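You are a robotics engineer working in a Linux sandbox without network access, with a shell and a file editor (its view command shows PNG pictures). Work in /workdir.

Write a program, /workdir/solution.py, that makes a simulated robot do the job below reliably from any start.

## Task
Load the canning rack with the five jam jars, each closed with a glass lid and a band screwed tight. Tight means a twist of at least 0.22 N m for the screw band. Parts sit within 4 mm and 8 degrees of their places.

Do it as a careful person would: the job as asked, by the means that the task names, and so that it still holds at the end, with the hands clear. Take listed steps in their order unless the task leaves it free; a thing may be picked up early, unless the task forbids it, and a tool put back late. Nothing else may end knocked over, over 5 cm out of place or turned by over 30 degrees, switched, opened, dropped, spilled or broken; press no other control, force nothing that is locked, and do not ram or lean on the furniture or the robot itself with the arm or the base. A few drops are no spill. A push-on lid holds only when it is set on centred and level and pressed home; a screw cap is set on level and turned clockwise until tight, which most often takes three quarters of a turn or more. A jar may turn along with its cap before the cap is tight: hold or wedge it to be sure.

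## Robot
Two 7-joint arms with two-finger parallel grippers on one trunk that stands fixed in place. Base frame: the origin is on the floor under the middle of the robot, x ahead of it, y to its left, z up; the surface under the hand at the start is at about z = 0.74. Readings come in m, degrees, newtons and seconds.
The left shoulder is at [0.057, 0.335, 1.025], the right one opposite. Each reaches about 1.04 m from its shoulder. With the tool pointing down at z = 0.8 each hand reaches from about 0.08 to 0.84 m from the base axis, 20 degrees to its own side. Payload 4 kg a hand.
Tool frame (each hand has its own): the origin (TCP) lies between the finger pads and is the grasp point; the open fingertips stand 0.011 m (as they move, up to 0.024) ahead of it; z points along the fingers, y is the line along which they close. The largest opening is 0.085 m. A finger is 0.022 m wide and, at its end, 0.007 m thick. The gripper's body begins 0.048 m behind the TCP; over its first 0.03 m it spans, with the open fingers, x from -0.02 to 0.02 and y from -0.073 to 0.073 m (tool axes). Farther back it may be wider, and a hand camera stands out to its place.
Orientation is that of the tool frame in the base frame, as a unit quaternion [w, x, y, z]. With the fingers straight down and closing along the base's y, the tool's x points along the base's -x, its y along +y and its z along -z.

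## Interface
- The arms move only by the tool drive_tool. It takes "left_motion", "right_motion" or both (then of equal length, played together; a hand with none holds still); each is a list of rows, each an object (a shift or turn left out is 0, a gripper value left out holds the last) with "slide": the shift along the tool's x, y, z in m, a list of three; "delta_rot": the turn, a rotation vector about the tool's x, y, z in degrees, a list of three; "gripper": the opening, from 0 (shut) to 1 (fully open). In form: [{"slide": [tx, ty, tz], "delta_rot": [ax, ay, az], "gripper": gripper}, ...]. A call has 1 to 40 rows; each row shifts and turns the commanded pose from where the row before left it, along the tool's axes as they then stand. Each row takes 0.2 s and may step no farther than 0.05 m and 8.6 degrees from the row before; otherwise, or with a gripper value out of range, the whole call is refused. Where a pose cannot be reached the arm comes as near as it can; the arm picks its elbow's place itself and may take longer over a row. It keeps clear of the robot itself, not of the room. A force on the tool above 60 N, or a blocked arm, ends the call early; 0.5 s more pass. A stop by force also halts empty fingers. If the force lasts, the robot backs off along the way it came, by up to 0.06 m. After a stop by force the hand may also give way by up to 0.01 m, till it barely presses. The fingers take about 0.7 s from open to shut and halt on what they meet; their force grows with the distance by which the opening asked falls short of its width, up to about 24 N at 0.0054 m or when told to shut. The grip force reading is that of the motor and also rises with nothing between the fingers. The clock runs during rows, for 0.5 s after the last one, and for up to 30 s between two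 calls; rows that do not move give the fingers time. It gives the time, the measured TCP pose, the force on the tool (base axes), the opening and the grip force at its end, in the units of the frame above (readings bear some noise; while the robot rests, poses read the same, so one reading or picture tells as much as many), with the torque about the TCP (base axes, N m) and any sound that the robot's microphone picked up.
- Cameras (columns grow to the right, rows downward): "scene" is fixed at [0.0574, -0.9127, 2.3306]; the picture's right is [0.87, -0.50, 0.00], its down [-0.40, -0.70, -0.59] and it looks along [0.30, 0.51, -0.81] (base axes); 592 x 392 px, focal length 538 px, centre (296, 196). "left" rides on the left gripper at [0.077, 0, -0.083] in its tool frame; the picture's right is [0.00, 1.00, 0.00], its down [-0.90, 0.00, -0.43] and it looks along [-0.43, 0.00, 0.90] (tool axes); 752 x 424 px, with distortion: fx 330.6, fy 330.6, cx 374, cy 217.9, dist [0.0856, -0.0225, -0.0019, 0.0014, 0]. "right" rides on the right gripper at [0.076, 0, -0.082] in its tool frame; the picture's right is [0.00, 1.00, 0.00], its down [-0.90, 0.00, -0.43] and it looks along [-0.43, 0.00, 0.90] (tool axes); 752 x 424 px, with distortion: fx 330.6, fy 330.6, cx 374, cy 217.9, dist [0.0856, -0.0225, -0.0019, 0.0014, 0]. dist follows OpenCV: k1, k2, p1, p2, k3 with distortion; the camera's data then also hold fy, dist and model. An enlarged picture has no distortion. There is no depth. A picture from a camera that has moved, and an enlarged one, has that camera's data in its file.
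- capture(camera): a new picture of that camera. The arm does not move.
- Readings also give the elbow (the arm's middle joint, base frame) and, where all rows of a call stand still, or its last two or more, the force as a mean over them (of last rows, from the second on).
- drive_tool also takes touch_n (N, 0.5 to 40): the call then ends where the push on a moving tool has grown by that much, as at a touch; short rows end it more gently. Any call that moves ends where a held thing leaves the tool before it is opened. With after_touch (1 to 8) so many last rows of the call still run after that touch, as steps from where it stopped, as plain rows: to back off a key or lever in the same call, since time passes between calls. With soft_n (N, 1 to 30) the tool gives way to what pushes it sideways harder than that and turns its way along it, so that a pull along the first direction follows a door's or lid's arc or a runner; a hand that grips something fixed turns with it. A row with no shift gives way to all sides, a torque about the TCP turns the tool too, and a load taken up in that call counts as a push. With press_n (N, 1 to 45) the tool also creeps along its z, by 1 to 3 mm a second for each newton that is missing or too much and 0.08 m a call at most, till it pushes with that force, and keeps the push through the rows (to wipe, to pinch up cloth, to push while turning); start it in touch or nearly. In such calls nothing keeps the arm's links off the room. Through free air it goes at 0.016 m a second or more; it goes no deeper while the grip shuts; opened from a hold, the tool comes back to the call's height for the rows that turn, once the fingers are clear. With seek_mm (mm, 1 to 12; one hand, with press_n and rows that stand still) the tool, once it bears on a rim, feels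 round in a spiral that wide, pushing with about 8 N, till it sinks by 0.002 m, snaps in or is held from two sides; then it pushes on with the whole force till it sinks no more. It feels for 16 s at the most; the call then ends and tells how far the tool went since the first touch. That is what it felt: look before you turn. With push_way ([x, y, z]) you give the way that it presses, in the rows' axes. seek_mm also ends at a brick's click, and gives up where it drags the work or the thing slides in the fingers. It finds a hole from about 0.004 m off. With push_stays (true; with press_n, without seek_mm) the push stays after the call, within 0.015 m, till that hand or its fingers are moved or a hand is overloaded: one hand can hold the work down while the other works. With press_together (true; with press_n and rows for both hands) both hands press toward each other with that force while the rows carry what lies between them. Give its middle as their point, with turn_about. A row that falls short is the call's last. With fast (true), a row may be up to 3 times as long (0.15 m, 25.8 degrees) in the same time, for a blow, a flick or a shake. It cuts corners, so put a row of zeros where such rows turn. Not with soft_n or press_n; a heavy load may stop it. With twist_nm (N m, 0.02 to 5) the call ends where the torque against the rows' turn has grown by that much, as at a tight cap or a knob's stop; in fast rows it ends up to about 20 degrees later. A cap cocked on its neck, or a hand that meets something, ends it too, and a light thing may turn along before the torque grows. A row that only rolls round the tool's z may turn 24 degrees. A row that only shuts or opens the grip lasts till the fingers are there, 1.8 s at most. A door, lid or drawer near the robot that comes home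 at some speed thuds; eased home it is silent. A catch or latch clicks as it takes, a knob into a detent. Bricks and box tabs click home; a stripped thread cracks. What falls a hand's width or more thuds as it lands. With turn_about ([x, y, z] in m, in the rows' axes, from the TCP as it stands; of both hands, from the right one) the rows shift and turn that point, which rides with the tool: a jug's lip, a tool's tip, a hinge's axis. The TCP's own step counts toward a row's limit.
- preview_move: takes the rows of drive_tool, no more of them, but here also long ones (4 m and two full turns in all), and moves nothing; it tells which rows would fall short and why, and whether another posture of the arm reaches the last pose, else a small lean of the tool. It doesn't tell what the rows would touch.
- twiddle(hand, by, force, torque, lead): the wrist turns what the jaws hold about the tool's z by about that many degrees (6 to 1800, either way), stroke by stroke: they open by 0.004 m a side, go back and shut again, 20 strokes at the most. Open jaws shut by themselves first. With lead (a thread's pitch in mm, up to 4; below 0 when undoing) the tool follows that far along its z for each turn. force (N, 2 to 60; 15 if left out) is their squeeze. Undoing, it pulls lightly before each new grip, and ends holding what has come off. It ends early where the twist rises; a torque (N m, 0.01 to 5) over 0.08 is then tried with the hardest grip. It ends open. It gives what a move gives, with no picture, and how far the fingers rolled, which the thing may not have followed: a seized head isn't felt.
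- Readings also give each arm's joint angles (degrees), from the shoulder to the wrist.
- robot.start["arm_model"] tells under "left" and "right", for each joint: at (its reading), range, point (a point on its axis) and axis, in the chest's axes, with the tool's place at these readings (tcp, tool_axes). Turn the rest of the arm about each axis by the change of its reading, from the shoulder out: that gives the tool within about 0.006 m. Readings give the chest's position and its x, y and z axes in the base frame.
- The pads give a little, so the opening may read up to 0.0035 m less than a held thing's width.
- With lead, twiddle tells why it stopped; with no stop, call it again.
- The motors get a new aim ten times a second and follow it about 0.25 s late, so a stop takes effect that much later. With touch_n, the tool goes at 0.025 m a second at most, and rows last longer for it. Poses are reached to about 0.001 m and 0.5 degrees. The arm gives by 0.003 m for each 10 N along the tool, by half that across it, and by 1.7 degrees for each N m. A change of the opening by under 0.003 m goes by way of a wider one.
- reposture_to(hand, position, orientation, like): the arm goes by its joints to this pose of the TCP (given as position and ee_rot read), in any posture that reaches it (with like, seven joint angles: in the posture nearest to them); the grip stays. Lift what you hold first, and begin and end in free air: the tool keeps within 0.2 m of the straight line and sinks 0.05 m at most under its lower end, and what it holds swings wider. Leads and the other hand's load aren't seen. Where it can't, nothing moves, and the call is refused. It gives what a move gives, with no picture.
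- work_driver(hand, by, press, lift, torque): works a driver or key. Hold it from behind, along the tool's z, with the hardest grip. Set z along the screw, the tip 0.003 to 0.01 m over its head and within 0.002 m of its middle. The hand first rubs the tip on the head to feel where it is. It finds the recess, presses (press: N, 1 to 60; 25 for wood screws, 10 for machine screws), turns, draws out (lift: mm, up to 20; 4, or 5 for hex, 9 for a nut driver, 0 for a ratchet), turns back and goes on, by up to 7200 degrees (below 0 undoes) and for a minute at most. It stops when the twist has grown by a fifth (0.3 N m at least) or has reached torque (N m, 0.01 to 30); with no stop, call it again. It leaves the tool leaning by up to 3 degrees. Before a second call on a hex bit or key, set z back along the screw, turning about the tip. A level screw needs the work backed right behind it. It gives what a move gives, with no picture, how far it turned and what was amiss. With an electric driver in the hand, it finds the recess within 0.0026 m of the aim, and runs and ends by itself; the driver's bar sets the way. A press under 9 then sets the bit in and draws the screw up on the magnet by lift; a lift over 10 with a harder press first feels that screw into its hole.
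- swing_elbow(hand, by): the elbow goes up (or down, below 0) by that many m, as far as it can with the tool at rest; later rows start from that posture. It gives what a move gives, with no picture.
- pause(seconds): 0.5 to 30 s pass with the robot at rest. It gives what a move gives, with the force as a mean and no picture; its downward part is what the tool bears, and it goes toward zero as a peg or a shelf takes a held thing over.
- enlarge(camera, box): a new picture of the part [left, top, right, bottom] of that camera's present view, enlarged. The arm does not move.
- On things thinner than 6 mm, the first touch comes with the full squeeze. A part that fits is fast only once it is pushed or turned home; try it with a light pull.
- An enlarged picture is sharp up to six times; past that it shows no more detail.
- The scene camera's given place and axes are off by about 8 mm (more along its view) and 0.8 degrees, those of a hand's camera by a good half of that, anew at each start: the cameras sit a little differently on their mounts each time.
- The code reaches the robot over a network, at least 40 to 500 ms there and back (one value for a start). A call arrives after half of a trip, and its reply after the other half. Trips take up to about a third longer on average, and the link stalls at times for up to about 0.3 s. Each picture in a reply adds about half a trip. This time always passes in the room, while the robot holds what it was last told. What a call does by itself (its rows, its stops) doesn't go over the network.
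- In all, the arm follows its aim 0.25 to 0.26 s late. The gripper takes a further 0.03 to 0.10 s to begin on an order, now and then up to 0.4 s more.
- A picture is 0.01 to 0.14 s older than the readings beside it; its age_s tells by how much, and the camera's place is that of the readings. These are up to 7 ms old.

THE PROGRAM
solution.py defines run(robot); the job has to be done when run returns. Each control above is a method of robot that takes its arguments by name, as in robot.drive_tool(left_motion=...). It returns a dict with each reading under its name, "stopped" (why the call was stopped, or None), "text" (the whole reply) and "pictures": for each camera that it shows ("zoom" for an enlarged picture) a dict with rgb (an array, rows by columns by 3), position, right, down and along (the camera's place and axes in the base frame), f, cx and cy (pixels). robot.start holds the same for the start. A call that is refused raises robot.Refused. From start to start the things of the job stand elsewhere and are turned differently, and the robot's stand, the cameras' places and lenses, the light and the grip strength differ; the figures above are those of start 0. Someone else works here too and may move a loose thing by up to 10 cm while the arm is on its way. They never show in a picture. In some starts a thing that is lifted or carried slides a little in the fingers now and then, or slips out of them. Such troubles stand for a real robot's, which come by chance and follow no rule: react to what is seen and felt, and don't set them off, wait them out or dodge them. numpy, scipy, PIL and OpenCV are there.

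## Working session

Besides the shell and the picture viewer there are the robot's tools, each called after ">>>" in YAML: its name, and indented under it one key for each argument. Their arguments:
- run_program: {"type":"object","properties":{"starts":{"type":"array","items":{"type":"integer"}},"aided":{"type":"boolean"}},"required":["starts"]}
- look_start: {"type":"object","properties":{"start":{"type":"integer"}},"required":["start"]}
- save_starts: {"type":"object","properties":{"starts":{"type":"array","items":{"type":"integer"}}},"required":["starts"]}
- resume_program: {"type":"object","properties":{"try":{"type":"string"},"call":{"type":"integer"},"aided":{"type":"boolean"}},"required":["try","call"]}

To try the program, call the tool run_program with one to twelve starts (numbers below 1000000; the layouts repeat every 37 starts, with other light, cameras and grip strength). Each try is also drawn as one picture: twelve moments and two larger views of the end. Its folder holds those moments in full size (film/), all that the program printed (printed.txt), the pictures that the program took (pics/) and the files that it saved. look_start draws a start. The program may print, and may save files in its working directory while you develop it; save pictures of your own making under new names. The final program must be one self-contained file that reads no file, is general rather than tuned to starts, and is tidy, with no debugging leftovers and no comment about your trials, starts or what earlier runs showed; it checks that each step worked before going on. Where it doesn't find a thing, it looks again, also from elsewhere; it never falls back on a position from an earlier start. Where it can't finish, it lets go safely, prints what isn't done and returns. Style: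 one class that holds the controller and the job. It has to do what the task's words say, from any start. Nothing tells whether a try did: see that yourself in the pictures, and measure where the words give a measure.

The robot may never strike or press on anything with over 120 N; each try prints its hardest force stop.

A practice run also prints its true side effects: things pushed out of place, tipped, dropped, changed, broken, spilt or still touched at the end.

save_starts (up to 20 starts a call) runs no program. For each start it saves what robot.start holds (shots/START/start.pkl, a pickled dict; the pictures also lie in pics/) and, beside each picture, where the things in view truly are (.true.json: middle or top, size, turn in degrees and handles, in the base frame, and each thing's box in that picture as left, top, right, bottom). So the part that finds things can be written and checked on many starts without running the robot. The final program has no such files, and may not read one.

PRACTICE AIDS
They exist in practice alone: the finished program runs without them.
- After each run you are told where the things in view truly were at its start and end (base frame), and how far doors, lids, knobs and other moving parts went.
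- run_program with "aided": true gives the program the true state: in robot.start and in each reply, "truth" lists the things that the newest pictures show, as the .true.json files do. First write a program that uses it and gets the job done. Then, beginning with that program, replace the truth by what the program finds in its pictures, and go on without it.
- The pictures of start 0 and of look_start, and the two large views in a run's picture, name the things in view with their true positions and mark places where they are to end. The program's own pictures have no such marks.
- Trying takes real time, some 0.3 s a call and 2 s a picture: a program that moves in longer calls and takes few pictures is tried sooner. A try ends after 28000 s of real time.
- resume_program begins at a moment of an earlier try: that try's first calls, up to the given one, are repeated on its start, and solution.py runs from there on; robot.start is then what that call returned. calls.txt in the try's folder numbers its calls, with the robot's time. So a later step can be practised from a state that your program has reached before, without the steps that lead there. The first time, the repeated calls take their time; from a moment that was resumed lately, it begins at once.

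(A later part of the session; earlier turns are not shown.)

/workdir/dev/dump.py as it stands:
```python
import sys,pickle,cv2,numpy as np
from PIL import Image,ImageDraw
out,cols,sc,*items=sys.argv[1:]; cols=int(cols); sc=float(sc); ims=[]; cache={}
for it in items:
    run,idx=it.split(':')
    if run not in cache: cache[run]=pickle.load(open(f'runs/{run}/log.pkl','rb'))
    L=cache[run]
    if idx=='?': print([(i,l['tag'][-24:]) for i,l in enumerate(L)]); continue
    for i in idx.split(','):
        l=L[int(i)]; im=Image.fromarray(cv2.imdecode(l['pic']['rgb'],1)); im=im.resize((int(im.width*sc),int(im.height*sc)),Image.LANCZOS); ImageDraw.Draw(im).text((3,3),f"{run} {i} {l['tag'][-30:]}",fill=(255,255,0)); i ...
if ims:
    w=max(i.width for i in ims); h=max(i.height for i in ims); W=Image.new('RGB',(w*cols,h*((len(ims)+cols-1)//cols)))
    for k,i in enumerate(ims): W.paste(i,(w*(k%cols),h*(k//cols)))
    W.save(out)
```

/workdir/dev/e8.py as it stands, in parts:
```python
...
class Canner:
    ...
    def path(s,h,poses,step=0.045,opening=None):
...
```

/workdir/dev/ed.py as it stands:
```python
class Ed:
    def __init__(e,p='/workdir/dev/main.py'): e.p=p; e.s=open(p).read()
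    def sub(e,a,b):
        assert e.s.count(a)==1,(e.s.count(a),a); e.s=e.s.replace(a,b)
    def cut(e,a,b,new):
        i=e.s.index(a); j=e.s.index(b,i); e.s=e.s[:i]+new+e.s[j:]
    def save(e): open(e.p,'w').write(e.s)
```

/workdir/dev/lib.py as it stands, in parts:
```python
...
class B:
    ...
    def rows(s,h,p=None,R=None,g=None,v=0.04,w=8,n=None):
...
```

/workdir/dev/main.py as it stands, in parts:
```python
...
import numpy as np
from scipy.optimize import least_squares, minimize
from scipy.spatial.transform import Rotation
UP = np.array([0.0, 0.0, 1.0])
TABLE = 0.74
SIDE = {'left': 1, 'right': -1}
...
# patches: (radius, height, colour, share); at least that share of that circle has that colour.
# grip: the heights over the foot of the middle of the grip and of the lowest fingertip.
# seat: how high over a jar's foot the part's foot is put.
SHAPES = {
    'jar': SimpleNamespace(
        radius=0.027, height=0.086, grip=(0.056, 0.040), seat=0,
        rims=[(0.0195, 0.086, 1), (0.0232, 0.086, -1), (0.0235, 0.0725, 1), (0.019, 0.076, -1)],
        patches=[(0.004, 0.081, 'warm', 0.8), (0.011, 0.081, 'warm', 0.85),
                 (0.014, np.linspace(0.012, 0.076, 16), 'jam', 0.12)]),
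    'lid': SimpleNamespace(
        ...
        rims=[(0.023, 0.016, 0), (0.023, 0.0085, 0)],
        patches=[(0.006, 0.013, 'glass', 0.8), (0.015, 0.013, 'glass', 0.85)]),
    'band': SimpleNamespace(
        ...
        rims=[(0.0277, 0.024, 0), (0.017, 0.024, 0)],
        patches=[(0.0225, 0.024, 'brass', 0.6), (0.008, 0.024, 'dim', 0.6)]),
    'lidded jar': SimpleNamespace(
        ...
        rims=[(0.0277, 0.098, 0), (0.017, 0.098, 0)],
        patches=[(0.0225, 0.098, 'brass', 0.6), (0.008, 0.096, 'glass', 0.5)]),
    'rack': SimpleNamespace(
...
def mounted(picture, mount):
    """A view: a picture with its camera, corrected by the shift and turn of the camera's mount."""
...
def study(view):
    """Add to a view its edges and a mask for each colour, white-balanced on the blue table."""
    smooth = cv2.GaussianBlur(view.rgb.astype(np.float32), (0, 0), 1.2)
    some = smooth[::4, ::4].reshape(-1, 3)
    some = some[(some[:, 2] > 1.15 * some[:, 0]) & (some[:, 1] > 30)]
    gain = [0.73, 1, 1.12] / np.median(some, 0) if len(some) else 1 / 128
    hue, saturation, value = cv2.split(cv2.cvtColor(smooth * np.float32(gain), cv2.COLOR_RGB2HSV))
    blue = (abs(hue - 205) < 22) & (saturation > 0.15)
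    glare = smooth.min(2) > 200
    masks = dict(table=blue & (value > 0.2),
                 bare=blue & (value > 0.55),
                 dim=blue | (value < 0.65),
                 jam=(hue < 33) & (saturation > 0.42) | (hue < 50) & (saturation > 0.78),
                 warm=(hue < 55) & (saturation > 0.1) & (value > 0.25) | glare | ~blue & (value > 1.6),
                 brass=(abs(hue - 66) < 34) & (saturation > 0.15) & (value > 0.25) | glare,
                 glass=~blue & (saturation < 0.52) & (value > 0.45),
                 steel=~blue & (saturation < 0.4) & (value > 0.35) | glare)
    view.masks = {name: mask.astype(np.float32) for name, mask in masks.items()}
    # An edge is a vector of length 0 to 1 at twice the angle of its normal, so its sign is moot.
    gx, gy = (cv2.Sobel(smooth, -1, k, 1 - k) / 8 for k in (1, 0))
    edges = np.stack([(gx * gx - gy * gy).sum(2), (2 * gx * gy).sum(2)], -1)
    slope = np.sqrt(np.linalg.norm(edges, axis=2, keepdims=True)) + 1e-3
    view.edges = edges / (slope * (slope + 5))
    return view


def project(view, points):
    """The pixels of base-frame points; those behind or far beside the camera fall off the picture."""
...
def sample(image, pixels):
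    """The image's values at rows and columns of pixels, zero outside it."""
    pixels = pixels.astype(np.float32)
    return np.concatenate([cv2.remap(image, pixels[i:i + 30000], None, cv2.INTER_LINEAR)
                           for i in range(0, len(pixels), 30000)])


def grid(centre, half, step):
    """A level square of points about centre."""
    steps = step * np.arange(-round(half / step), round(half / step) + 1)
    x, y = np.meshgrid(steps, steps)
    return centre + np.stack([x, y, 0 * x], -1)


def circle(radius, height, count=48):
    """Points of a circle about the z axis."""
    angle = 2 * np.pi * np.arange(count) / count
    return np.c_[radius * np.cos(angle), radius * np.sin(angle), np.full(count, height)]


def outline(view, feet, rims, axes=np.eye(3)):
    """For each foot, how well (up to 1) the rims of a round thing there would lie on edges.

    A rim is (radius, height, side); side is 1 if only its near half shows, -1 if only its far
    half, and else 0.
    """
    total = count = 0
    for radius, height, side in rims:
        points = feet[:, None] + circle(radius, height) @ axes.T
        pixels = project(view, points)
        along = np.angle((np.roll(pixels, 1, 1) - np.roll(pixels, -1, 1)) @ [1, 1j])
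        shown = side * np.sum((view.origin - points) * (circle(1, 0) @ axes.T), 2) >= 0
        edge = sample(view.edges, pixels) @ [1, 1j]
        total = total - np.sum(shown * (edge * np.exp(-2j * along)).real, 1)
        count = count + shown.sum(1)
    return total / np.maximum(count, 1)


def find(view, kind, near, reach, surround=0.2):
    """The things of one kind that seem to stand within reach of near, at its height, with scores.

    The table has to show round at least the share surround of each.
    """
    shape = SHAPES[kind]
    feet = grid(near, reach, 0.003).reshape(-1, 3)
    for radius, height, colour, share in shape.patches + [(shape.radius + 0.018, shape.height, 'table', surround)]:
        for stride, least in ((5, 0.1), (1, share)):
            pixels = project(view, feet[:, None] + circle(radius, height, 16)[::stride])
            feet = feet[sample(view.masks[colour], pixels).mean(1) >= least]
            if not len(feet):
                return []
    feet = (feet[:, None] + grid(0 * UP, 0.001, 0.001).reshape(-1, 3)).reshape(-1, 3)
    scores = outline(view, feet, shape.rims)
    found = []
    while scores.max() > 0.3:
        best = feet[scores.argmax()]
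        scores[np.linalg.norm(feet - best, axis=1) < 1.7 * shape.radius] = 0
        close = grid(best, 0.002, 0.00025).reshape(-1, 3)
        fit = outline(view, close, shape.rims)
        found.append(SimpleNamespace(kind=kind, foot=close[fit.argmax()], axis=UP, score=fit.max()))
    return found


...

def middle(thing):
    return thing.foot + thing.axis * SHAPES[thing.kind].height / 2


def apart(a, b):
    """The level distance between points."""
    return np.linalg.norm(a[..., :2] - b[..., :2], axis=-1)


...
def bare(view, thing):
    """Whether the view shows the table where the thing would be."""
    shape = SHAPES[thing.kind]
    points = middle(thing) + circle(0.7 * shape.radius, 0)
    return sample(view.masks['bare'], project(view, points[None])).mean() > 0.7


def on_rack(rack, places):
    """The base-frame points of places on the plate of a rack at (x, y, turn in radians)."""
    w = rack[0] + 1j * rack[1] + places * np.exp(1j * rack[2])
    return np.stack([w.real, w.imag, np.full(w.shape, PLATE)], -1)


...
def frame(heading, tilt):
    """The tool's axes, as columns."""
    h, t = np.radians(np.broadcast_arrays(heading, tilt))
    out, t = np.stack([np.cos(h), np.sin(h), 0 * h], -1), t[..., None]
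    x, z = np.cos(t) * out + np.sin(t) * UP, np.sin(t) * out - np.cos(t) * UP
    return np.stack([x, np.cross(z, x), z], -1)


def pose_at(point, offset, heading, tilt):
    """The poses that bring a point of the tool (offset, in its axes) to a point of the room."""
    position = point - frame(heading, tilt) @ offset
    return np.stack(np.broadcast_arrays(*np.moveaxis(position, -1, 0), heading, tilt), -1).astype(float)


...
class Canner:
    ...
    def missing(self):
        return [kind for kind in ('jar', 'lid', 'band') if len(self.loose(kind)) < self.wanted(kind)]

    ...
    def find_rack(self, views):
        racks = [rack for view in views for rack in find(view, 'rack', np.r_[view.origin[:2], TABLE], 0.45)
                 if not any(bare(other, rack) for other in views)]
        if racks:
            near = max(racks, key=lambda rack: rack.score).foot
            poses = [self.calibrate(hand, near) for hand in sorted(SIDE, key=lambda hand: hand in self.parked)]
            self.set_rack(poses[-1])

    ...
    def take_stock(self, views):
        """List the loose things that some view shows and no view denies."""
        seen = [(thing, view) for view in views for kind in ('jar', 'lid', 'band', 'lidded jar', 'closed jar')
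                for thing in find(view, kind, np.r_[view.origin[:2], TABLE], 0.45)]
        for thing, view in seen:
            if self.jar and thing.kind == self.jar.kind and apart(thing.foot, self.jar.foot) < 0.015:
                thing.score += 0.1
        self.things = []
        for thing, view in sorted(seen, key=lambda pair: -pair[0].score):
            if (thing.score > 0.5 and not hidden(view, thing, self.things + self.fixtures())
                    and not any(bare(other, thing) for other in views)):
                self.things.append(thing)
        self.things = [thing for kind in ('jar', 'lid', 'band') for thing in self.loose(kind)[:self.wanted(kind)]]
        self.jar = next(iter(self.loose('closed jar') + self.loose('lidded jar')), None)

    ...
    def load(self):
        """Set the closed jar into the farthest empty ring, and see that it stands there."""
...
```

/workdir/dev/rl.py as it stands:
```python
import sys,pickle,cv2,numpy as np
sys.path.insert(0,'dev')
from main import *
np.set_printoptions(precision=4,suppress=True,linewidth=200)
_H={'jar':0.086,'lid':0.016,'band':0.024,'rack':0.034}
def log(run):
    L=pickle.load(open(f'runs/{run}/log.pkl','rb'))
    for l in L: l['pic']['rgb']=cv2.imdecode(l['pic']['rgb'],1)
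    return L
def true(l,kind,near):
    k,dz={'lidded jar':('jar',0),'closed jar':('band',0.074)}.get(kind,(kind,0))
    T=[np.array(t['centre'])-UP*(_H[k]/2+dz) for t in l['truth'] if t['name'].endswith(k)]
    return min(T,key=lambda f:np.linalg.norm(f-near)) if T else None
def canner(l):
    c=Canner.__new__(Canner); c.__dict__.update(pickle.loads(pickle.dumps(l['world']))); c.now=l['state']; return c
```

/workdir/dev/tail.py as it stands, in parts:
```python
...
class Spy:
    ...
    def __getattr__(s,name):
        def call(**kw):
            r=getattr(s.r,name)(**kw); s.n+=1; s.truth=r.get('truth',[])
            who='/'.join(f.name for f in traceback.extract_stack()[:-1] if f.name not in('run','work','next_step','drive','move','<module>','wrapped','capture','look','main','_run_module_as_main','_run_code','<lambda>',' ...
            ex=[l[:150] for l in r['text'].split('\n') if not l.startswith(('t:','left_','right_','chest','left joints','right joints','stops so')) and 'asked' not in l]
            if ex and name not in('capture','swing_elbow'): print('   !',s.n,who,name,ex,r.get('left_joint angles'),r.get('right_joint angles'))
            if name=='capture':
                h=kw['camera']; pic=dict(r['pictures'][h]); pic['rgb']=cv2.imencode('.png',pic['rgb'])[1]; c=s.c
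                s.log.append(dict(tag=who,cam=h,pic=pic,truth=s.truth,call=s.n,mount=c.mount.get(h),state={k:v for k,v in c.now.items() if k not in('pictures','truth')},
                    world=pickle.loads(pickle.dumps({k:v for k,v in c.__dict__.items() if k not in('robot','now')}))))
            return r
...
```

```bash
cd /workdir && sed -i "s/if k not in('robot','now')/if k not in('robot','now','views')/" dev/tail.py && python - <<'E'
import sys; sys.path.insert(0,'dev')
from rl import *
L=log('020_start4')
V=[study(mounted(l['pic'],np.zeros(6))) for l in L[:16]]
print(len(pickle.dumps(V[:4]))/1e6,'MB')
for i,v in enumerate(V):
    R=find(v,'rack',np.r_[v.origin[:2],TABLE],0.45)
    print(i,v.origin,[(r.foot,round(float(r.score),2),[k for k,o in enumerate(V) if bare(o,r)]) for r in R])
E
python dev/dump.py tmp/a.png 2 0.8 '020_start4:0,2,4,7'
```

```text
54.845516 MB
0 [0.4561 0.3006 1.1575] []
1 [0.7139 0.3001 1.1579] [(array([0.6154, 0.0521, 0.74  ]), 0.6, [0])]
2 [ 0.4535 -0.2994  1.1559] [(array([0.6098, 0.0479, 0.74  ]), 0.49, [0])]
3 [ 0.7141 -0.3046  1.1575] [(array([0.6173, 0.0514, 0.74  ]), 0.52, [0])]
4 [ 0.5851 -0.1002  1.1589] [(array([0.6096, 0.0488, 0.74  ]), 0.63, [0])]
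5 [ 0.7753 -0.199   1.1568] [(array([0.6173, 0.0522, 0.74  ]), 0.45, [0])]
6 [ 0.6162 -0.4999  1.1552] []
7 [0.5881 0.1036 1.157 ] [(array([0.6166, 0.0541, 0.74  ]), 0.76, [0])]
8 [0.7732 0.1986 1.1588] [(array([0.6154, 0.0519, 0.74  ]), 0.56, [0])]
9 [0.6161 0.5017 1.1578] []
10 [0.3931 0.1189 1.1617] [(array([0.6109, 0.0544, 0.74  ]), 0.43, [0])]
11 [0.3954 0.5212 1.1558] []
12 [0.7544 0.4824 1.1583] []
13 [ 0.3943 -0.1221  1.1556] [(array([0.608 , 0.0499, 0.74  ]), 0.46, [0])]
14 [ 0.3951 -0.5186  1.1563] []
15 [ 0.755  -0.4837  1.1567] []
```

View /workdir/tmp/a.png

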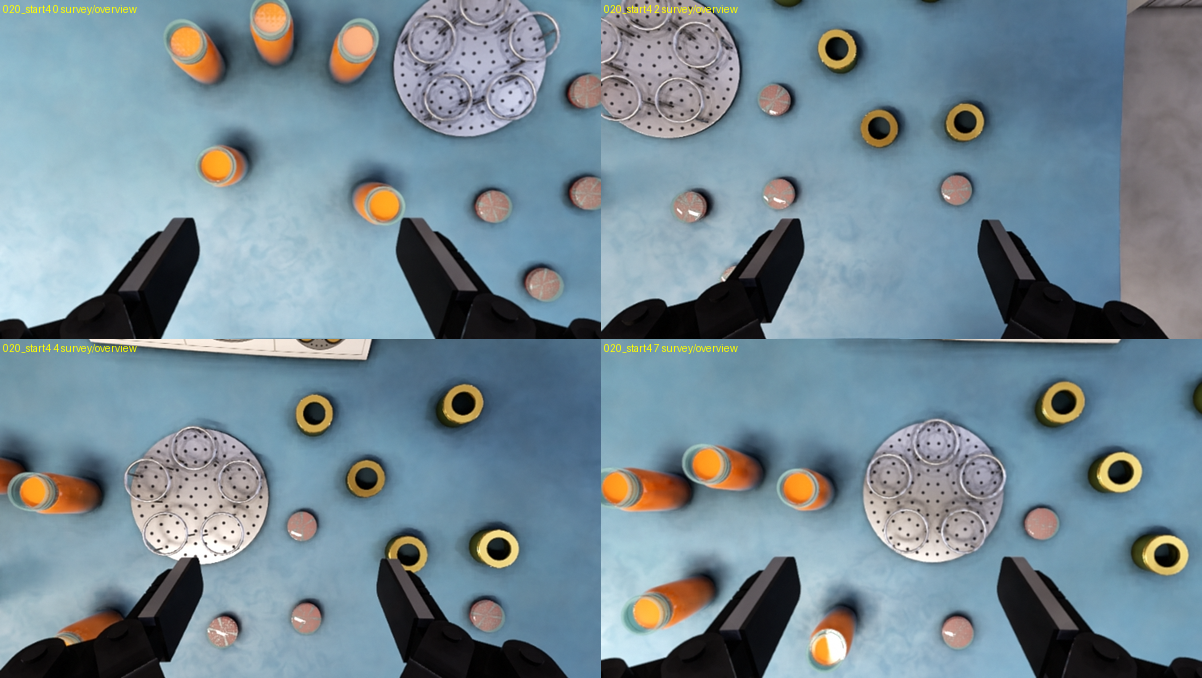

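```bash
cd /workdir && cat > tmp/c1.py <<'E'
import sys,glob; sys.path.insert(0,'dev')
from rl import *
def hsv(rgb):
    smooth = cv2.GaussianBlur(rgb.astype(np.float32), (0, 0), 1.2)
    some = smooth[::4, ::4].reshape(-1, 3); some = some[(some[:, 2] > 1.15 * some[:, 0]) & (some[:, 1] > 30)]
    return cv2.cvtColor(smooth * np.float32([0.73, 1, 1.12] / np.median(some, 0)), cv2.COLOR_RGB2HSV)
def get(v,H,P):
    p=project(v,P).round().astype(int)
    if (p[:,0]<0).any() or (p[:,0]>751).any() or (p[:,1]<0).any() or (p[:,1]>290).any(): return None
    return H[p[:,1],p[:,0]]
S={}
for d in sorted(glob.glob('shots/*')):
    st=pickle.load(open(d+'/start.pkl','rb')); import json
    for h in SIDE:
        T=json.load(open(glob.glob(d+f'/pics/*{h}*.true.json')[0])); T=T if isinstance(T,list) else T['things']
        v=mounted(st['pictures'][h],np.zeros(6)); H=hsv(v.rgb); study(v)
        for t in T:
            c=np.array(t['centre']); f=np.r_[c[:2],TABLE]; k=t['name'].split()[-1]
            if k not in('lid','jar','band','rack'): continue
            if k!='rack':
                F=find(v,k,f,0.02)
                if not F: continue
                f=F[0].foot
            near=lambda P:P[((v.origin-P)*(P-f)*[1,1,0]).sum(1)/np.linalg.norm(v.origin-P,axis=1)/apart(P,f)>0.35]
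            for name,P in dict(lid=[('lid',f+circle(0.012,0.014)),('lidrim',f+circle(0.0205,0.014))],jar=[('neck',f+circle(0.0215,0.086)),('body',near(f+circle(0.027,0.035)))],band=[('top',f+circle(0.0225,0.024)),('side',near(f+circle(0.028,0.012)))],rack=[('rack',f+circle(0.085,0.005)),('table',f+circle(0.125,0))])[k]:
                if len(P) and (x:=get(v,H,P)) is not None:
                    x[:,0]=(x[:,0]+40)%360-40; S.setdefault(name,[]).append(np.median(x,0))
for k,x in S.items(): print(k,len(x),*[np.percentile(np.array(x)[:,i],[0,5,25,50,75,95,100]).round(2 if i else 0) for i in range(3)])
E
python tmp/c1.py
```

```text
rack 22 [  9.  11.  23. 207. 231. 252. 257.] [0.02 0.02 0.04 0.05 0.08 0.09 0.11] [0.74 0.78 1.09 1.2  1.36 1.68 1.72]
table 7 [194. 195. 196. 199. 199. 200. 200.] [0.29 0.29 0.31 0.35 0.36 0.37 0.37] [1.   1.02 1.07 1.1  1.21 1.3  1.3 ]
neck 99 [ 37.  44.  82. 122. 159. 171. 185.] [0.08 0.12 0.16 0.19 0.22 0.25 0.34] [1.   1.02 1.11 1.15 1.28 1.48 1.58]
body 76 [ 9. 19. 21. 22. 23. 25. 27.] [0.37 0.51 0.65 0.72 0.77 0.82 0.86] [0.51 0.69 0.96 1.09 1.2  1.34 1.49]
top 123 [ 35.  37.  41.  44.  48.  74. 153.] [0.01 0.2  0.54 0.61 0.68 0.75 0.79] [0.68 0.95 1.3  1.49 1.65 1.98 2.18]
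side 117 [64. 66. 69. 72. 75. 80. 93.] [0.37 0.51 0.6  0.64 0.68 0.76 0.79] [0.18 0.22 0.28 0.32 0.36 0.43 0.48]
lid 194 [10. 13. 16. 17. 19. 23. 28.] [0.1  0.16 0.23 0.29 0.35 0.39 0.47] [0.88 0.98 1.13 1.2  1.27 1.43 1.54]
lidrim 172 [ 12.  14.  17.  20.  26.  65. 190.] [0.05 0.11 0.16 0.2  0.27 0.34 0.4 ] [0.82 0.89 1.01 1.1  1.17 1.32 1.44]
```

```bash
cd /workdir && python - <<'E'
import sys; sys.path.insert(0,'dev')
from ed import Ed
e=Ed()
e.sub("from scipy.optimize import least_squares, minimize","from scipy.optimize import differential_evolution, least_squares, minimize")
e.sub("# grip: the heights","# skin: (radius, height, facing, colour); circles of its surface that face out (0), up (1) or down (-1).\n# grip: the heights")
e.sub("""                 (0.014, np.linspace(0.012, 0.076, 16), 'jam', 0.12)]),""","""                 (0.014, np.linspace(0.012, 0.076, 16), 'jam', 0.12)],
        skin=[(0.025, 0.003, 0, 'jam'), (0.026, 0.064, 0, 'jam'),
              (0.023, 0.078, 0, 'mint'), (0.023, 0.084, 0, 'mint')]),""")
e.sub("""(0.015, 0.013, 'glass', 0.85)]),""","""(0.015, 0.013, 'glass', 0.85)],
        skin=[(0.02, 0.016, 1, 'rosy'), (0.014, 0.016, 1, 'rosy'), (0.021, 0.007, -1, 'jam'), (0.014, 0, -1, 'rosy')]),""")
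e.sub("""(0.008, 0.024, 'dim', 0.6)]),""","""(0.008, 0.024, 'dim', 0.6)],
        skin=[(0.027, 0.002, 0, 'brass'), (0.027, 0.022, 0, 'brass'), (0.02, 0.024, 1, 'brass'),
              (0.013, 0.024, 1, 'dim'), (0.02, 0.022, -1, 'brass'), (0.013, 0.024, -1, 'dim')]),""")
e.sub("""(0.008, 0.096, 'glass', 0.5)]),""","""(0.008, 0.096, 'glass', 0.5)],
        skin=[(0.025, 0.003, 0, 'jam'), (0.026, 0.064, 0, 'jam'),
              (0.027, 0.078, 0, 'brass'), (0.027, 0.096, 0, 'brass')]),""")
e.sub("""    blue = (abs(hue - 205) < 22)""","""    hue = (hue + 15) % 360 - 15
    blue = (abs(hue - 205) < 22)""")
e.sub("bare=blue & (value > 0.55),","bare=blue & (hue < 215) & (value > 0.55),")
e.sub("""                 glass=~blue""","""                 rosy=(hue < 33) & (abs(saturation - 0.32) < 0.2) & (value > 0.45),
                 mint=(abs(hue - 138) < 48) & (saturation > 0.08) & (value > 0.45),
                 glass=~blue""")
e.sub("mask.astype(np.float32) for","mask.astype(np.uint8) for")
e.sub("""        points = feet[:, None] + circle(radius, height) @ axes.T
""","""        points = feet[:, None] + circle(radius, height) @ axes.swapaxes(-1, -2)
""")
e.sub("(circle(1, 0) @ axes.T), 2) >= 0","(circle(1, 0) @ axes.swapaxes(-1, -2)), 2) >= 0")
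e.s=e.s.replace(", axis=UP","")
e.cut("def middle(thing):","def on_rack(",'''def likeness(views, kind, middles, axes):
    """For each middle and axes, how much (up to 1) of a thing's skin the views show in its colours."""
    shape = SHAPES[kind]
    total = count = 0
    for radius, height, facing, colour in shape.skin:
        points = middles[:, None] + circle(radius, height - shape.height / 2) @ axes.swapaxes(-1, -2)
        normals = circle(1 - abs(facing), facing) @ axes.swapaxes(-1, -2)
        for view in views:
            rays = view.origin - points
            shown = np.sum(rays * normals, 2) > 0.6 * abs(facing) * np.linalg.norm(rays, axis=2)
            total = total + np.sum(shown * sample(view.masks[colour], project(view, points)), 1)
            count = count + shown.sum(1)
    return total / (count + 20)


def agreement(views, kind, poses):
    """How well the views' colours and edges suit each pose (x, y, z of the middle, heading, lean)."""
    shape, middles, axes = SHAPES[kind], poses[:, :3], frame(poses[:, 3], 180 - poses[:, 4])
    edges = [outline(view, middles - axes[..., 2] * shape.height / 2, shape.rims, axes) for view in views]
    return likeness(views, kind, middles, axes) + 0.3 * np.mean(edges, 0)


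def upside_down(views, thing):
    scores = agreement(views, thing.kind, np.array([np.r_[middle(thing), 0, lean] for lean in (0, 180)]))
    return scores[1] > scores[0]


def fit_fallen(views, kind, near):
    """A thing that lies anyhow near a point: its top is turned by lean toward heading."""
    bounds = [(near[0] - 0.04, near[0] + 0.04), (near[1] - 0.04, near[1] + 0.04),
              (TABLE, near[2] + 0.04), (-270, 270), (-30, 210)]
    fit = min((differential_evolution(lambda x: -agreement(views, kind, x.T), bounds, popsize=30, maxiter=70, tol=0.003,
                                      seed=seed, polish=False, updating='deferred', vectorized=True)
               for seed in range(3)), key=lambda fit: fit.fun)
    axis = frame(fit.x[3], 180 - fit.x[4])[:, 2]
    return SimpleNamespace(kind=kind, foot=fit.x[:3] - axis * SHAPES[kind].height / 2, axis=axis, score=-fit.fun)


def middle(thing):
    return thing.foot + UP * SHAPES[thing.kind].height / 2


def apart(a, b):
    """The level distance between points."""
    return np.linalg.norm(a[..., :2] - b[..., :2], axis=-1)


def covered(view, things):
    """A mask of the part of the picture that the things account for."""
    mask = np.zeros(view.rgb.shape[:2], np.uint8)
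    for thing in things:
        shape = SHAPES[thing.kind]
        hull = project(view, thing.foot + np.r_[circle(shape.radius, 0), circle(shape.radius, shape.height)])
        cv2.fillConvexPoly(mask, cv2.convexHull(hull.round().astype(np.int32)), 1)
    return mask


def without(view, things):
    """Take the things' colours out of a view."""
    free = 1 - covered(view, things)
    view.masks = {name: mask * free for name, mask in view.masks.items()}
    return view


def hidden(view, thing, others):
    """Whether the other things already account for the part of the picture where thing would be."""
    shape = SHAPES[thing.kind]
    points = thing.foot + circle(0.5 * shape.radius, shape.height)
    return sample(covered(view, others), project(view, points[None])).mean() > 0.5


def bare(view, thing):
    """Whether the view shows the table where the thing would be."""
    points = middle(thing) + circle(0.7 * SHAPES[thing.kind].radius, 0)
    return sample(view.masks['bare'], project(view, points[None])).mean() > 0.7


def find_all(views, kinds):
    """(thing, view) pairs of the things on the table that more views show than deny."""
    seen = [(thing, view) for view in views for kind in kinds
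            for thing in find(view, kind, np.r_[view.origin[:2], TABLE], 0.45)]
    return [(thing, view) for thing, view in seen if sum(bare(other, thing) for other in views)
            < sum(twin.kind == thing.kind and apart(twin.foot, thing.foot) < 0.015 for twin, _ in seen)]


''')
e.sub("""        racks = [rack for view in views for rack in find(view, 'rack', np.r_[view.origin[:2], TABLE], 0.45)
                 if not any(bare(other, rack) for other in views)]
""","""        racks = [rack for rack, _ in find_all(views, ['rack'])]
""")
e.sub("""        seen = [(thing, view) for view in views for kind in ('jar', 'lid', 'band', 'lidded jar', 'closed jar')
                for thing in find(view, kind, np.r_[view.origin[:2], TABLE], 0.45)]
""","""        seen = find_all(views, ['jar', 'lid', 'band', 'lidded jar', 'closed jar'])
""")
e.sub("List the loose things that some view shows and no view denies.","List the things that stand upright on the table.")
e.sub("and not any(bare(other, thing) for other in views)):","and not (thing.kind in ('lid', 'band') and upside_down(views, thing))):")
e.save()
E
cat > tmp/s1.py <<'E'
import sys,glob,time,resource; sys.path.insert(0,'dev')
from rl import *
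L=log('019_start5'); c=canner(L[34]); c.jar=None
mk=lambda ls:[study(mounted(l['pic'],c.mount[l['cam']])) for l in ls]
for n in(28,34):
    V=mk(L[24:n]); c.take_stock(V); print(c.missing(),[(t.kind,t.foot[:2].round(2).tolist()) for t in c.things])
    print([(t.kind,t.foot[:2].round(2).tolist(),round(float(t.score),2),agreement(V,t.kind,np.array([np.r_[middle(t),0,l] for l in(0,180)])).round(2).tolist()) for t,v in find_all(V,['lid','band']) if t.foot[0]<0.6])
for kind,i,near in(('lid',34,(.35,-.09,.75)),('band',37,(.49,-.11,.75)),('jar',40,(.32,.26,.77)),('closed jar',40,(.32,.26,.77)),('band',43,(.39,-.41,.77))):
    V=[without(v,c.things) for v in mk(L[i:i+3])]; t=time.time(); f=fit_fallen(V,kind,np.array(near)); m=f.foot+f.axis*SHAPES[kind].height/2
    h=np.degrees(np.arctan2(f.axis[1],f.axis[0])); l=np.degrees(np.arccos(f.axis[2]))
    print(kind,m,round(h),round(l),round(f.score,3),agreement(V,kind,np.array([np.r_[m,h,l+180]])),round(time.time()-t,1))
print(resource.getrusage(0).ru_maxrss/1e3)
E
python tmp/s1.py
```

```text
['jar', 'lid', 'band'] [('jar', [0.53, 0.35]), ('jar', [0.41, 0.48]), ('jar', [0.44, 0.39]), ('jar', [0.66, 0.31]), ('lid', [0.76, 0.16]), ('lid', [0.73, -0.41]), ('lid', [0.84, -0.28]), ('lid', [0.73, -0.11]), ('band', [0.64, -0.26]), ('band', [0.58, -0.1]), ('band', [0.83, 0.06])]
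[('lid', [0.5, 0.05], 0.31, [0.04, 0.04]), ('band', [0.58, -0.1], 0.86, [0.86, 0.59]), ('band', [0.48, -0.11], 0.61, [0.45, 0.52]), ('lid', [0.58, 0.06], 0.33, [0.05, 0.04]), ('lid', [0.52, 0.06], 0.31, [0.04, 0.04]), ('lid', [0.36, -0.1], 0.7, [0.39, 0.45]), ('lid', [0.58, 0.09], 0.45, [0.13, 0.07]), ('lid', [0.54, 0.22], 0.44, [0.04, 0.03]), ('lid', [0.51, 0.08], 0.4, [0.07, 0.04]), ('lid', [0.23, 0.39], 0.34, [0.03, 0.01]), ('lid', [0.23, 0.22], 0.32, [0.02, 0.02]), ('band', [0.59, -0.1], 0.67, [0.87, 0.61]), ('band', [0.48, -0.08], 0.51, [0.4, 0.5]), ('lid', [0.5, 0.36], 0.59, [0.1, 0.15]), ('lid', [0.58, 0.22], 0.34, [0.03, 0.03]), ('lid', [0.52, 0.22], 0.34, [0.04, 0.03]), ('band', [0.59, -0.1], 0.7, [0.88, 0.62])]
['jar', 'lid', 'band'] [('jar', [0.53, 0.35]), ('jar', [0.41, 0.48]), ('jar', [0.66, 0.31]), ('jar', [0.44, 0.39]), ('lid', [0.76, 0.16]), ('lid', [0.73, -0.41]), ('lid', [0.73, -0.11]), ('lid', [0.84, -0.28]), ('band', [0.64, -0.26]), ('band', [0.58, -0.1]), ('band', [0.83, 0.06])]
[('lid', [0.5, 0.05], 0.31, [0.02, 0.02]), ('band', [0.58, -0.1], 0.86, [0.91, 0.64]), ('band', [0.48, -0.11], 0.61, [0.36, 0.39]), ('lid', [0.58, 0.06], 0.33, [0.06, 0.05]), ('lid', [0.52, 0.06], 0.31, [0.02, 0.03]), ('lid', [0.36, -0.1], 0.7, [0.28, 0.37]), ('lid', [0.58, 0.09], 0.45, [0.08, 0.05]), ('lid', [0.54, 0.22], 0.44, [0.03, 0.02]), ('lid', [0.51, 0.08], 0.4, [0.05, 0.02]), ('lid', [0.23, 0.39], 0.34, [0.01, 0.01]), ('lid', [0.23, 0.22], 0.32, [0.01, 0.01]), ('band', [0.59, -0.1], 0.67, [0.91, 0.65]), ('band', [0.48, -0.08], 0.51, [0.3, 0.37]), ('lid', [0.5, 0.36], 0.59, [0.05, 0.08]), ('lid', [0.58, 0.22], 0.34, [0.04, 0.05]), ('lid', [0.52, 0.22], 0.34, [0.04, 0.03]), ('band', [0.59, -0.1], 0.7, [0.91, 0.65]), ('lid', [0.59, 0.09], 0.52, [0.06, 0.05]), ('lid', [0.45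, 0.15], 0.37, [0.03, 0.02]), ('lid', [0.48, 0.08], 0.37, [0.03, 0.02]), ('band', [0.59, -0.1], 0.8, [0.91, 0.65]), ('lid', [0.58, 0.09], 0.4, [0.09, 0.06]), ('band', [0.59, -0.1], 0.44, [0.92, 0.66]), ('lid', [0.41, 0.37], 0.65, [0.06, 0.08]), ('lid', [0.45, 0.15], 0.34, [0.02, 0.01]), ('lid', [0.48, 0.81], 0.34, [0.01, 0.01]), ('lid', [0.6, 0.21], 0.31, [0.02, 0.03]), ('lid', [0.36, -0.1], 0.72, [0.26, 0.33]), ('lid', [0.59, 0.08], 0.39, [0.06, 0.04]), ('lid', [0.47, 0.18], 0.38, [0.01, 0.01]), ('lid', [0.6, 0.19], 0.37, [0.03, 0.02]), ('lid', [0.54, 0.06], 0.31, [0.03, 0.03]), ('band', [0.58, -0.1], 0.9, [0.91, 0.64]), ('band', [0.48, -0.1], 0.7, [0.45, 0.49]), ('lid', [0.6, 0.2], 0.42, [0.03, 0.03]), ('band', [0.58, -0.1], 0.92, [0.91, 0.64]), ('band', [0.59, -0.1], 0.77, [0.91, 0.65]), ('band', [0.48, -0.1], 0.39, [0.45, 0.41])]
lid [ 0.3591 -0.1     0.7462] -33 158 1.068 [0.7118] 3.0
band [ 0.4775 -0.0962  0.7573] -55 157 1.002 [0.8889] 3.4
jar [0.3355 0.2516 0.7671] -18 90 0.995 [0.1565] 3.8
closed jar [0.3262 0.2655 0.7823] -49 11 0.714 [0.2985] 2.9
band [ 0.3824 -0.3998  0.767 ] -12 90 0.952 [0.7944] 3.7
2144.192
```

```bash
cd /workdir && python - <<'E'
import sys,glob,pickle; sys.path.insert(0,'dev')
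for f in glob.glob('runs/01[6-9]*/log.pkl'):
    L=pickle.load(open(f,'rb'))
    for l in L: l['world'].pop('views',None)
    pickle.dump(L,open(f,'wb')); del L
from ed import Ed
e=Ed()
e.cut("def upside_down(","def fit_fallen(",'''def right_way_up(views, thing):
    middles = grid(middle(thing), 0.009, 0.003).reshape(-1, 3)
    up, down = (agreement(views, thing.kind, pose_at(middles, 0 * UP, 0, lean)).max() for lean in (0, 180))
    return up > max(down, 0.3)


''')
e.sub("not (thing.kind in ('lid', 'band') and upside_down(views, thing))","(thing.kind.endswith('jar') or right_way_up(views, thing))")
e.sub("+ 0.3 * np.mean(edges, 0)","+ 0.3 * np.mean(edges, 0) + 0.15 * axes[:, 2, 2] ** 20")
e.sub('''suit each pose (x, y, z of the middle, heading, lean)."""''','''suit each pose (x, y, z of the middle, heading, lean).

    Lying flat counts as likelier than leaning.
    """''')
e.save()
E
sed -i 's/if t.foot\[0\]<0.6\])/if t.foot[0]<0.6 and t.score>0.6])/; s/agreement(V,t.kind,np.array(\[np.r_\[middle(t),0,l\] for l in(0,180)\])).round(2).tolist()/[round(float(agreement(V,t.kind,pose_at(grid(middle(t),0.009,0.003).reshape(-1,3),0*UP,0,l)).max()),2) for l in(0,180)]/' tmp/s1.py; python tmp/s1.py
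cat > tmp/s2.py <<'E'
import sys,glob,time,resource; sys.path.insert(0,'dev')
from rl import *
for d in sorted(sum((glob.glob('runs/'+a+'*/log.pkl') for a in sys.argv[1:]),[])):
    d=d[5:-8]; L=log(d)
    for i in range(len(L)-3):
        if all(l['tag'].endswith('overview') for l in L[i:i+4]) and (i==0 or not L[i-1]['tag'].endswith('overview')):
            j=next((k for k in range(i+4,len(L)) if 'sight' in L[k]['tag']),None)
            if j is None: break
            c=canner(L[j]); V=[study(mounted(l['pic'],c.mount[l['cam']])) for l in L[i:i+4]]; t=time.time(); w=c.wanted; c.jar=None; c.wanted=lambda k:99; c.take_stock(V); c.wanted=w
            A=np.array([[agreement(V,t.kind,pose_at(grid(middle(t),0.009,0.003).reshape(-1,3),0*UP,0,l)).max() for l in(0,180)] for t in c.things if t.kind in('lid','band')]).reshape(-1,2)
            print(d,i,round(time.time()-t,1),c.missing(),len(c.things),'minscore %.2f'%min([t.score for t in c.things]+[9]),'up',np.sort(A[:,0])[:3].round(2),'margin',np.sort(A[:,0]-A[:,1])[:3].round(2))
print(resource.getrusage(0).ru_maxrss/1e3)
E
python tmp/s2.py 014 015
```

```text
['jar', 'lid', 'band'] [('jar', [0.53, 0.35]), ('jar', [0.41, 0.48]), ('jar', [0.44, 0.39]), ('jar', [0.66, 0.31]), ('lid', [0.76, 0.16]), ('lid', [0.73, -0.41]), ('lid', [0.84, -0.28]), ('lid', [0.73, -0.11]), ('band', [0.64, -0.26]), ('band', [0.58, -0.1]), ('band', [0.83, 0.06])]
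[('band', [0.58, -0.1], 0.86, [1.03, 0.78]), ('band', [0.48, -0.11], 0.61, [0.71, 0.75]), ('lid', [0.36, -0.1], 0.7, [0.55, 0.6]), ('band', [0.59, -0.1], 0.67, [1.02, 0.78]), ('band', [0.59, -0.1], 0.7, [1.03, 0.78])]
['jar', 'lid', 'band'] [('jar', [0.53, 0.35]), ('jar', [0.41, 0.48]), ('jar', [0.66, 0.31]), ('jar', [0.44, 0.39]), ('lid', [0.76, 0.16]), ('lid', [0.73, -0.41]), ('lid', [0.73, -0.11]), ('lid', [0.84, -0.28]), ('band', [0.64, -0.26]), ('band', [0.58, -0.1]), ('band', [0.83, 0.06])]
[('band', [0.58, -0.1], 0.86, [1.06, 0.8]), ('band', [0.48, -0.11], 0.61, [0.61, 0.63]), ('lid', [0.36, -0.1], 0.7, [0.43, 0.52]), ('band', [0.59, -0.1], 0.67, [1.06, 0.8]), ('band', [0.59, -0.1], 0.7, [1.07, 0.8]), ('band', [0.59, -0.1], 0.8, [1.06, 0.8]), ('lid', [0.41, 0.37], 0.65, [0.22, 0.29]), ('lid', [0.36, -0.1], 0.72, [0.42, 0.5]), ('band', [0.58, -0.1], 0.9, [1.06, 0.8]), ('band', [0.48, -0.1], 0.7, [0.61, 0.66]), ('band', [0.58, -0.1], 0.92, [1.06, 0.8]), ('band', [0.59, -0.1], 0.77, [1.06, 0.8])]
lid [ 0.3591 -0.0987  0.7501] -56 178 1.182 [0.854] 2.0
band [ 0.4793 -0.0992  0.7548] 82 178 1.054 [0.9666] 2.8
jar [0.3356 0.2513 0.767 ] -17 90 0.996 [0.155] 3.1
closed jar [0.3262 0.2655 0.783 ] -43 10 0.822 [0.4215] 2.2
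band [ 0.3833 -0.3997  0.7642] -13 87 0.862 [0.7443] 2.8
356.092
014_start5 0 1.9 [] 15 minscore 0.70 up [0.48 0.58 0.6 ] margin [0.01 0.12 0.13]
015_start0 0 2.7 ['band'] 13 minscore 0.71 up [0.63 0.64 0.66] margin [0.06 0.08 0.09]
015_start0 18 2.2 ['band'] 14 minscore 0.70 up [0.62 0.64 0.65] margin [0.   0.08 0.08]
015_start12 0 1.8 ['band'] 14 minscore 0.73 up [0.56 0.66 0.69] margin [0.   0.07 0.11]
015_start30 0 1.8 ['band'] 14 minscore 0.69 up [0.57 0.61 0.69] margin [0.08 0.09 0.14]
015_start7 0 2.2 ['band'] 12 minscore 0.70 up [0.53 0.56 0.59] margin [0.   0.14 0.14]
015_start7 14 2.1 ['lid', 'band'] 13 minscore 0.62 up [0.53 0.55 0.57] margin [0.04 0.07 0.07]
015_start7 72 1.6 ['band'] 3 minscore 0.67 up [0.63] margin [0.11]
015_start7 98 1.4 [] 3 minscore 0.75 up [0.56 0.65] margin [0.   0.14]
586.908
```

```bash
cd /workdir && cat > tmp/s3.py <<'E'
import sys,glob,time; sys.path.insert(0,'dev')
from rl import *
from PIL import Image
L=log('019_start5'); c=canner(L[34])
mk=lambda ls:[study(mounted(l['pic'],c.mount[l['cam']])) for l in ls]
V=mk(L[34:40]); rows=[]
for f,idx in((np.array([.3591,-.0990,.74]),(0,1,2,3,4)),(np.array([.4793,-.0992,.74]),(2,3,4,5,1))):
    R=np.arange(.014,.030,.0005); Z=np.arange(0,.027,.001)
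    for side in(0,-1,1):
        S=np.array([[np.mean([outline(V[i],f[None],[(r,z,side)])[0] for i in idx[:4]]) for z in Z] for r in R])
        pk=(S==cv2.dilate(S,np.ones((3,7))))&(S>0.5); print(side,[(round(R[i]*1e3,1),round(Z[k]*1e3),round(float(S[i,k]),2)) for i,k in zip(*np.nonzero(pk))])
    row=[]
    for i in idx:
        x,y=project(V[i],f+.01*UP).astype(int); row.append(cv2.resize(V[i].rgb[y-55:y+55,x-55:x+55],(275,275),interpolation=cv2.INTER_CUBIC))
    rows.append(np.hstack(row))
Image.fromarray(np.vstack(rows)).save('tmp/a.png')
E
python tmp/s3.py | sed 's/np.float64//g'
```

```text
0 [((17.5), 15, 0.74), ((23.5), 9, 0.85), ((26.5), 2, 0.72)]
-1 [((17.0), 17, 0.74), ((23.5), 9, 0.84)]
1 [((17.0), 14, 0.75), ((18.0), 0, 0.68), ((18.0), 8, 0.76), ((23.0), 8, 0.87), ((26.0), 0, 0.71)]
0 [((16.5), 3, 0.7), ((21.5), 4, 0.53), ((23.0), 10, 0.58), ((26.5), 23, 0.83), ((28.5), 4, 0.55)]
-1 [((17.5), 0, 0.67), ((24.0), 26, 0.83), ((25.0), 25, 0.83), ((26.5), 22, 0.84)]
1 [((17.5), 6, 0.77), ((23.0), 11, 0.74), ((24.0), 17, 0.76), ((27.5), 0, 0.59), ((28.0), 26, 0.84)]
```

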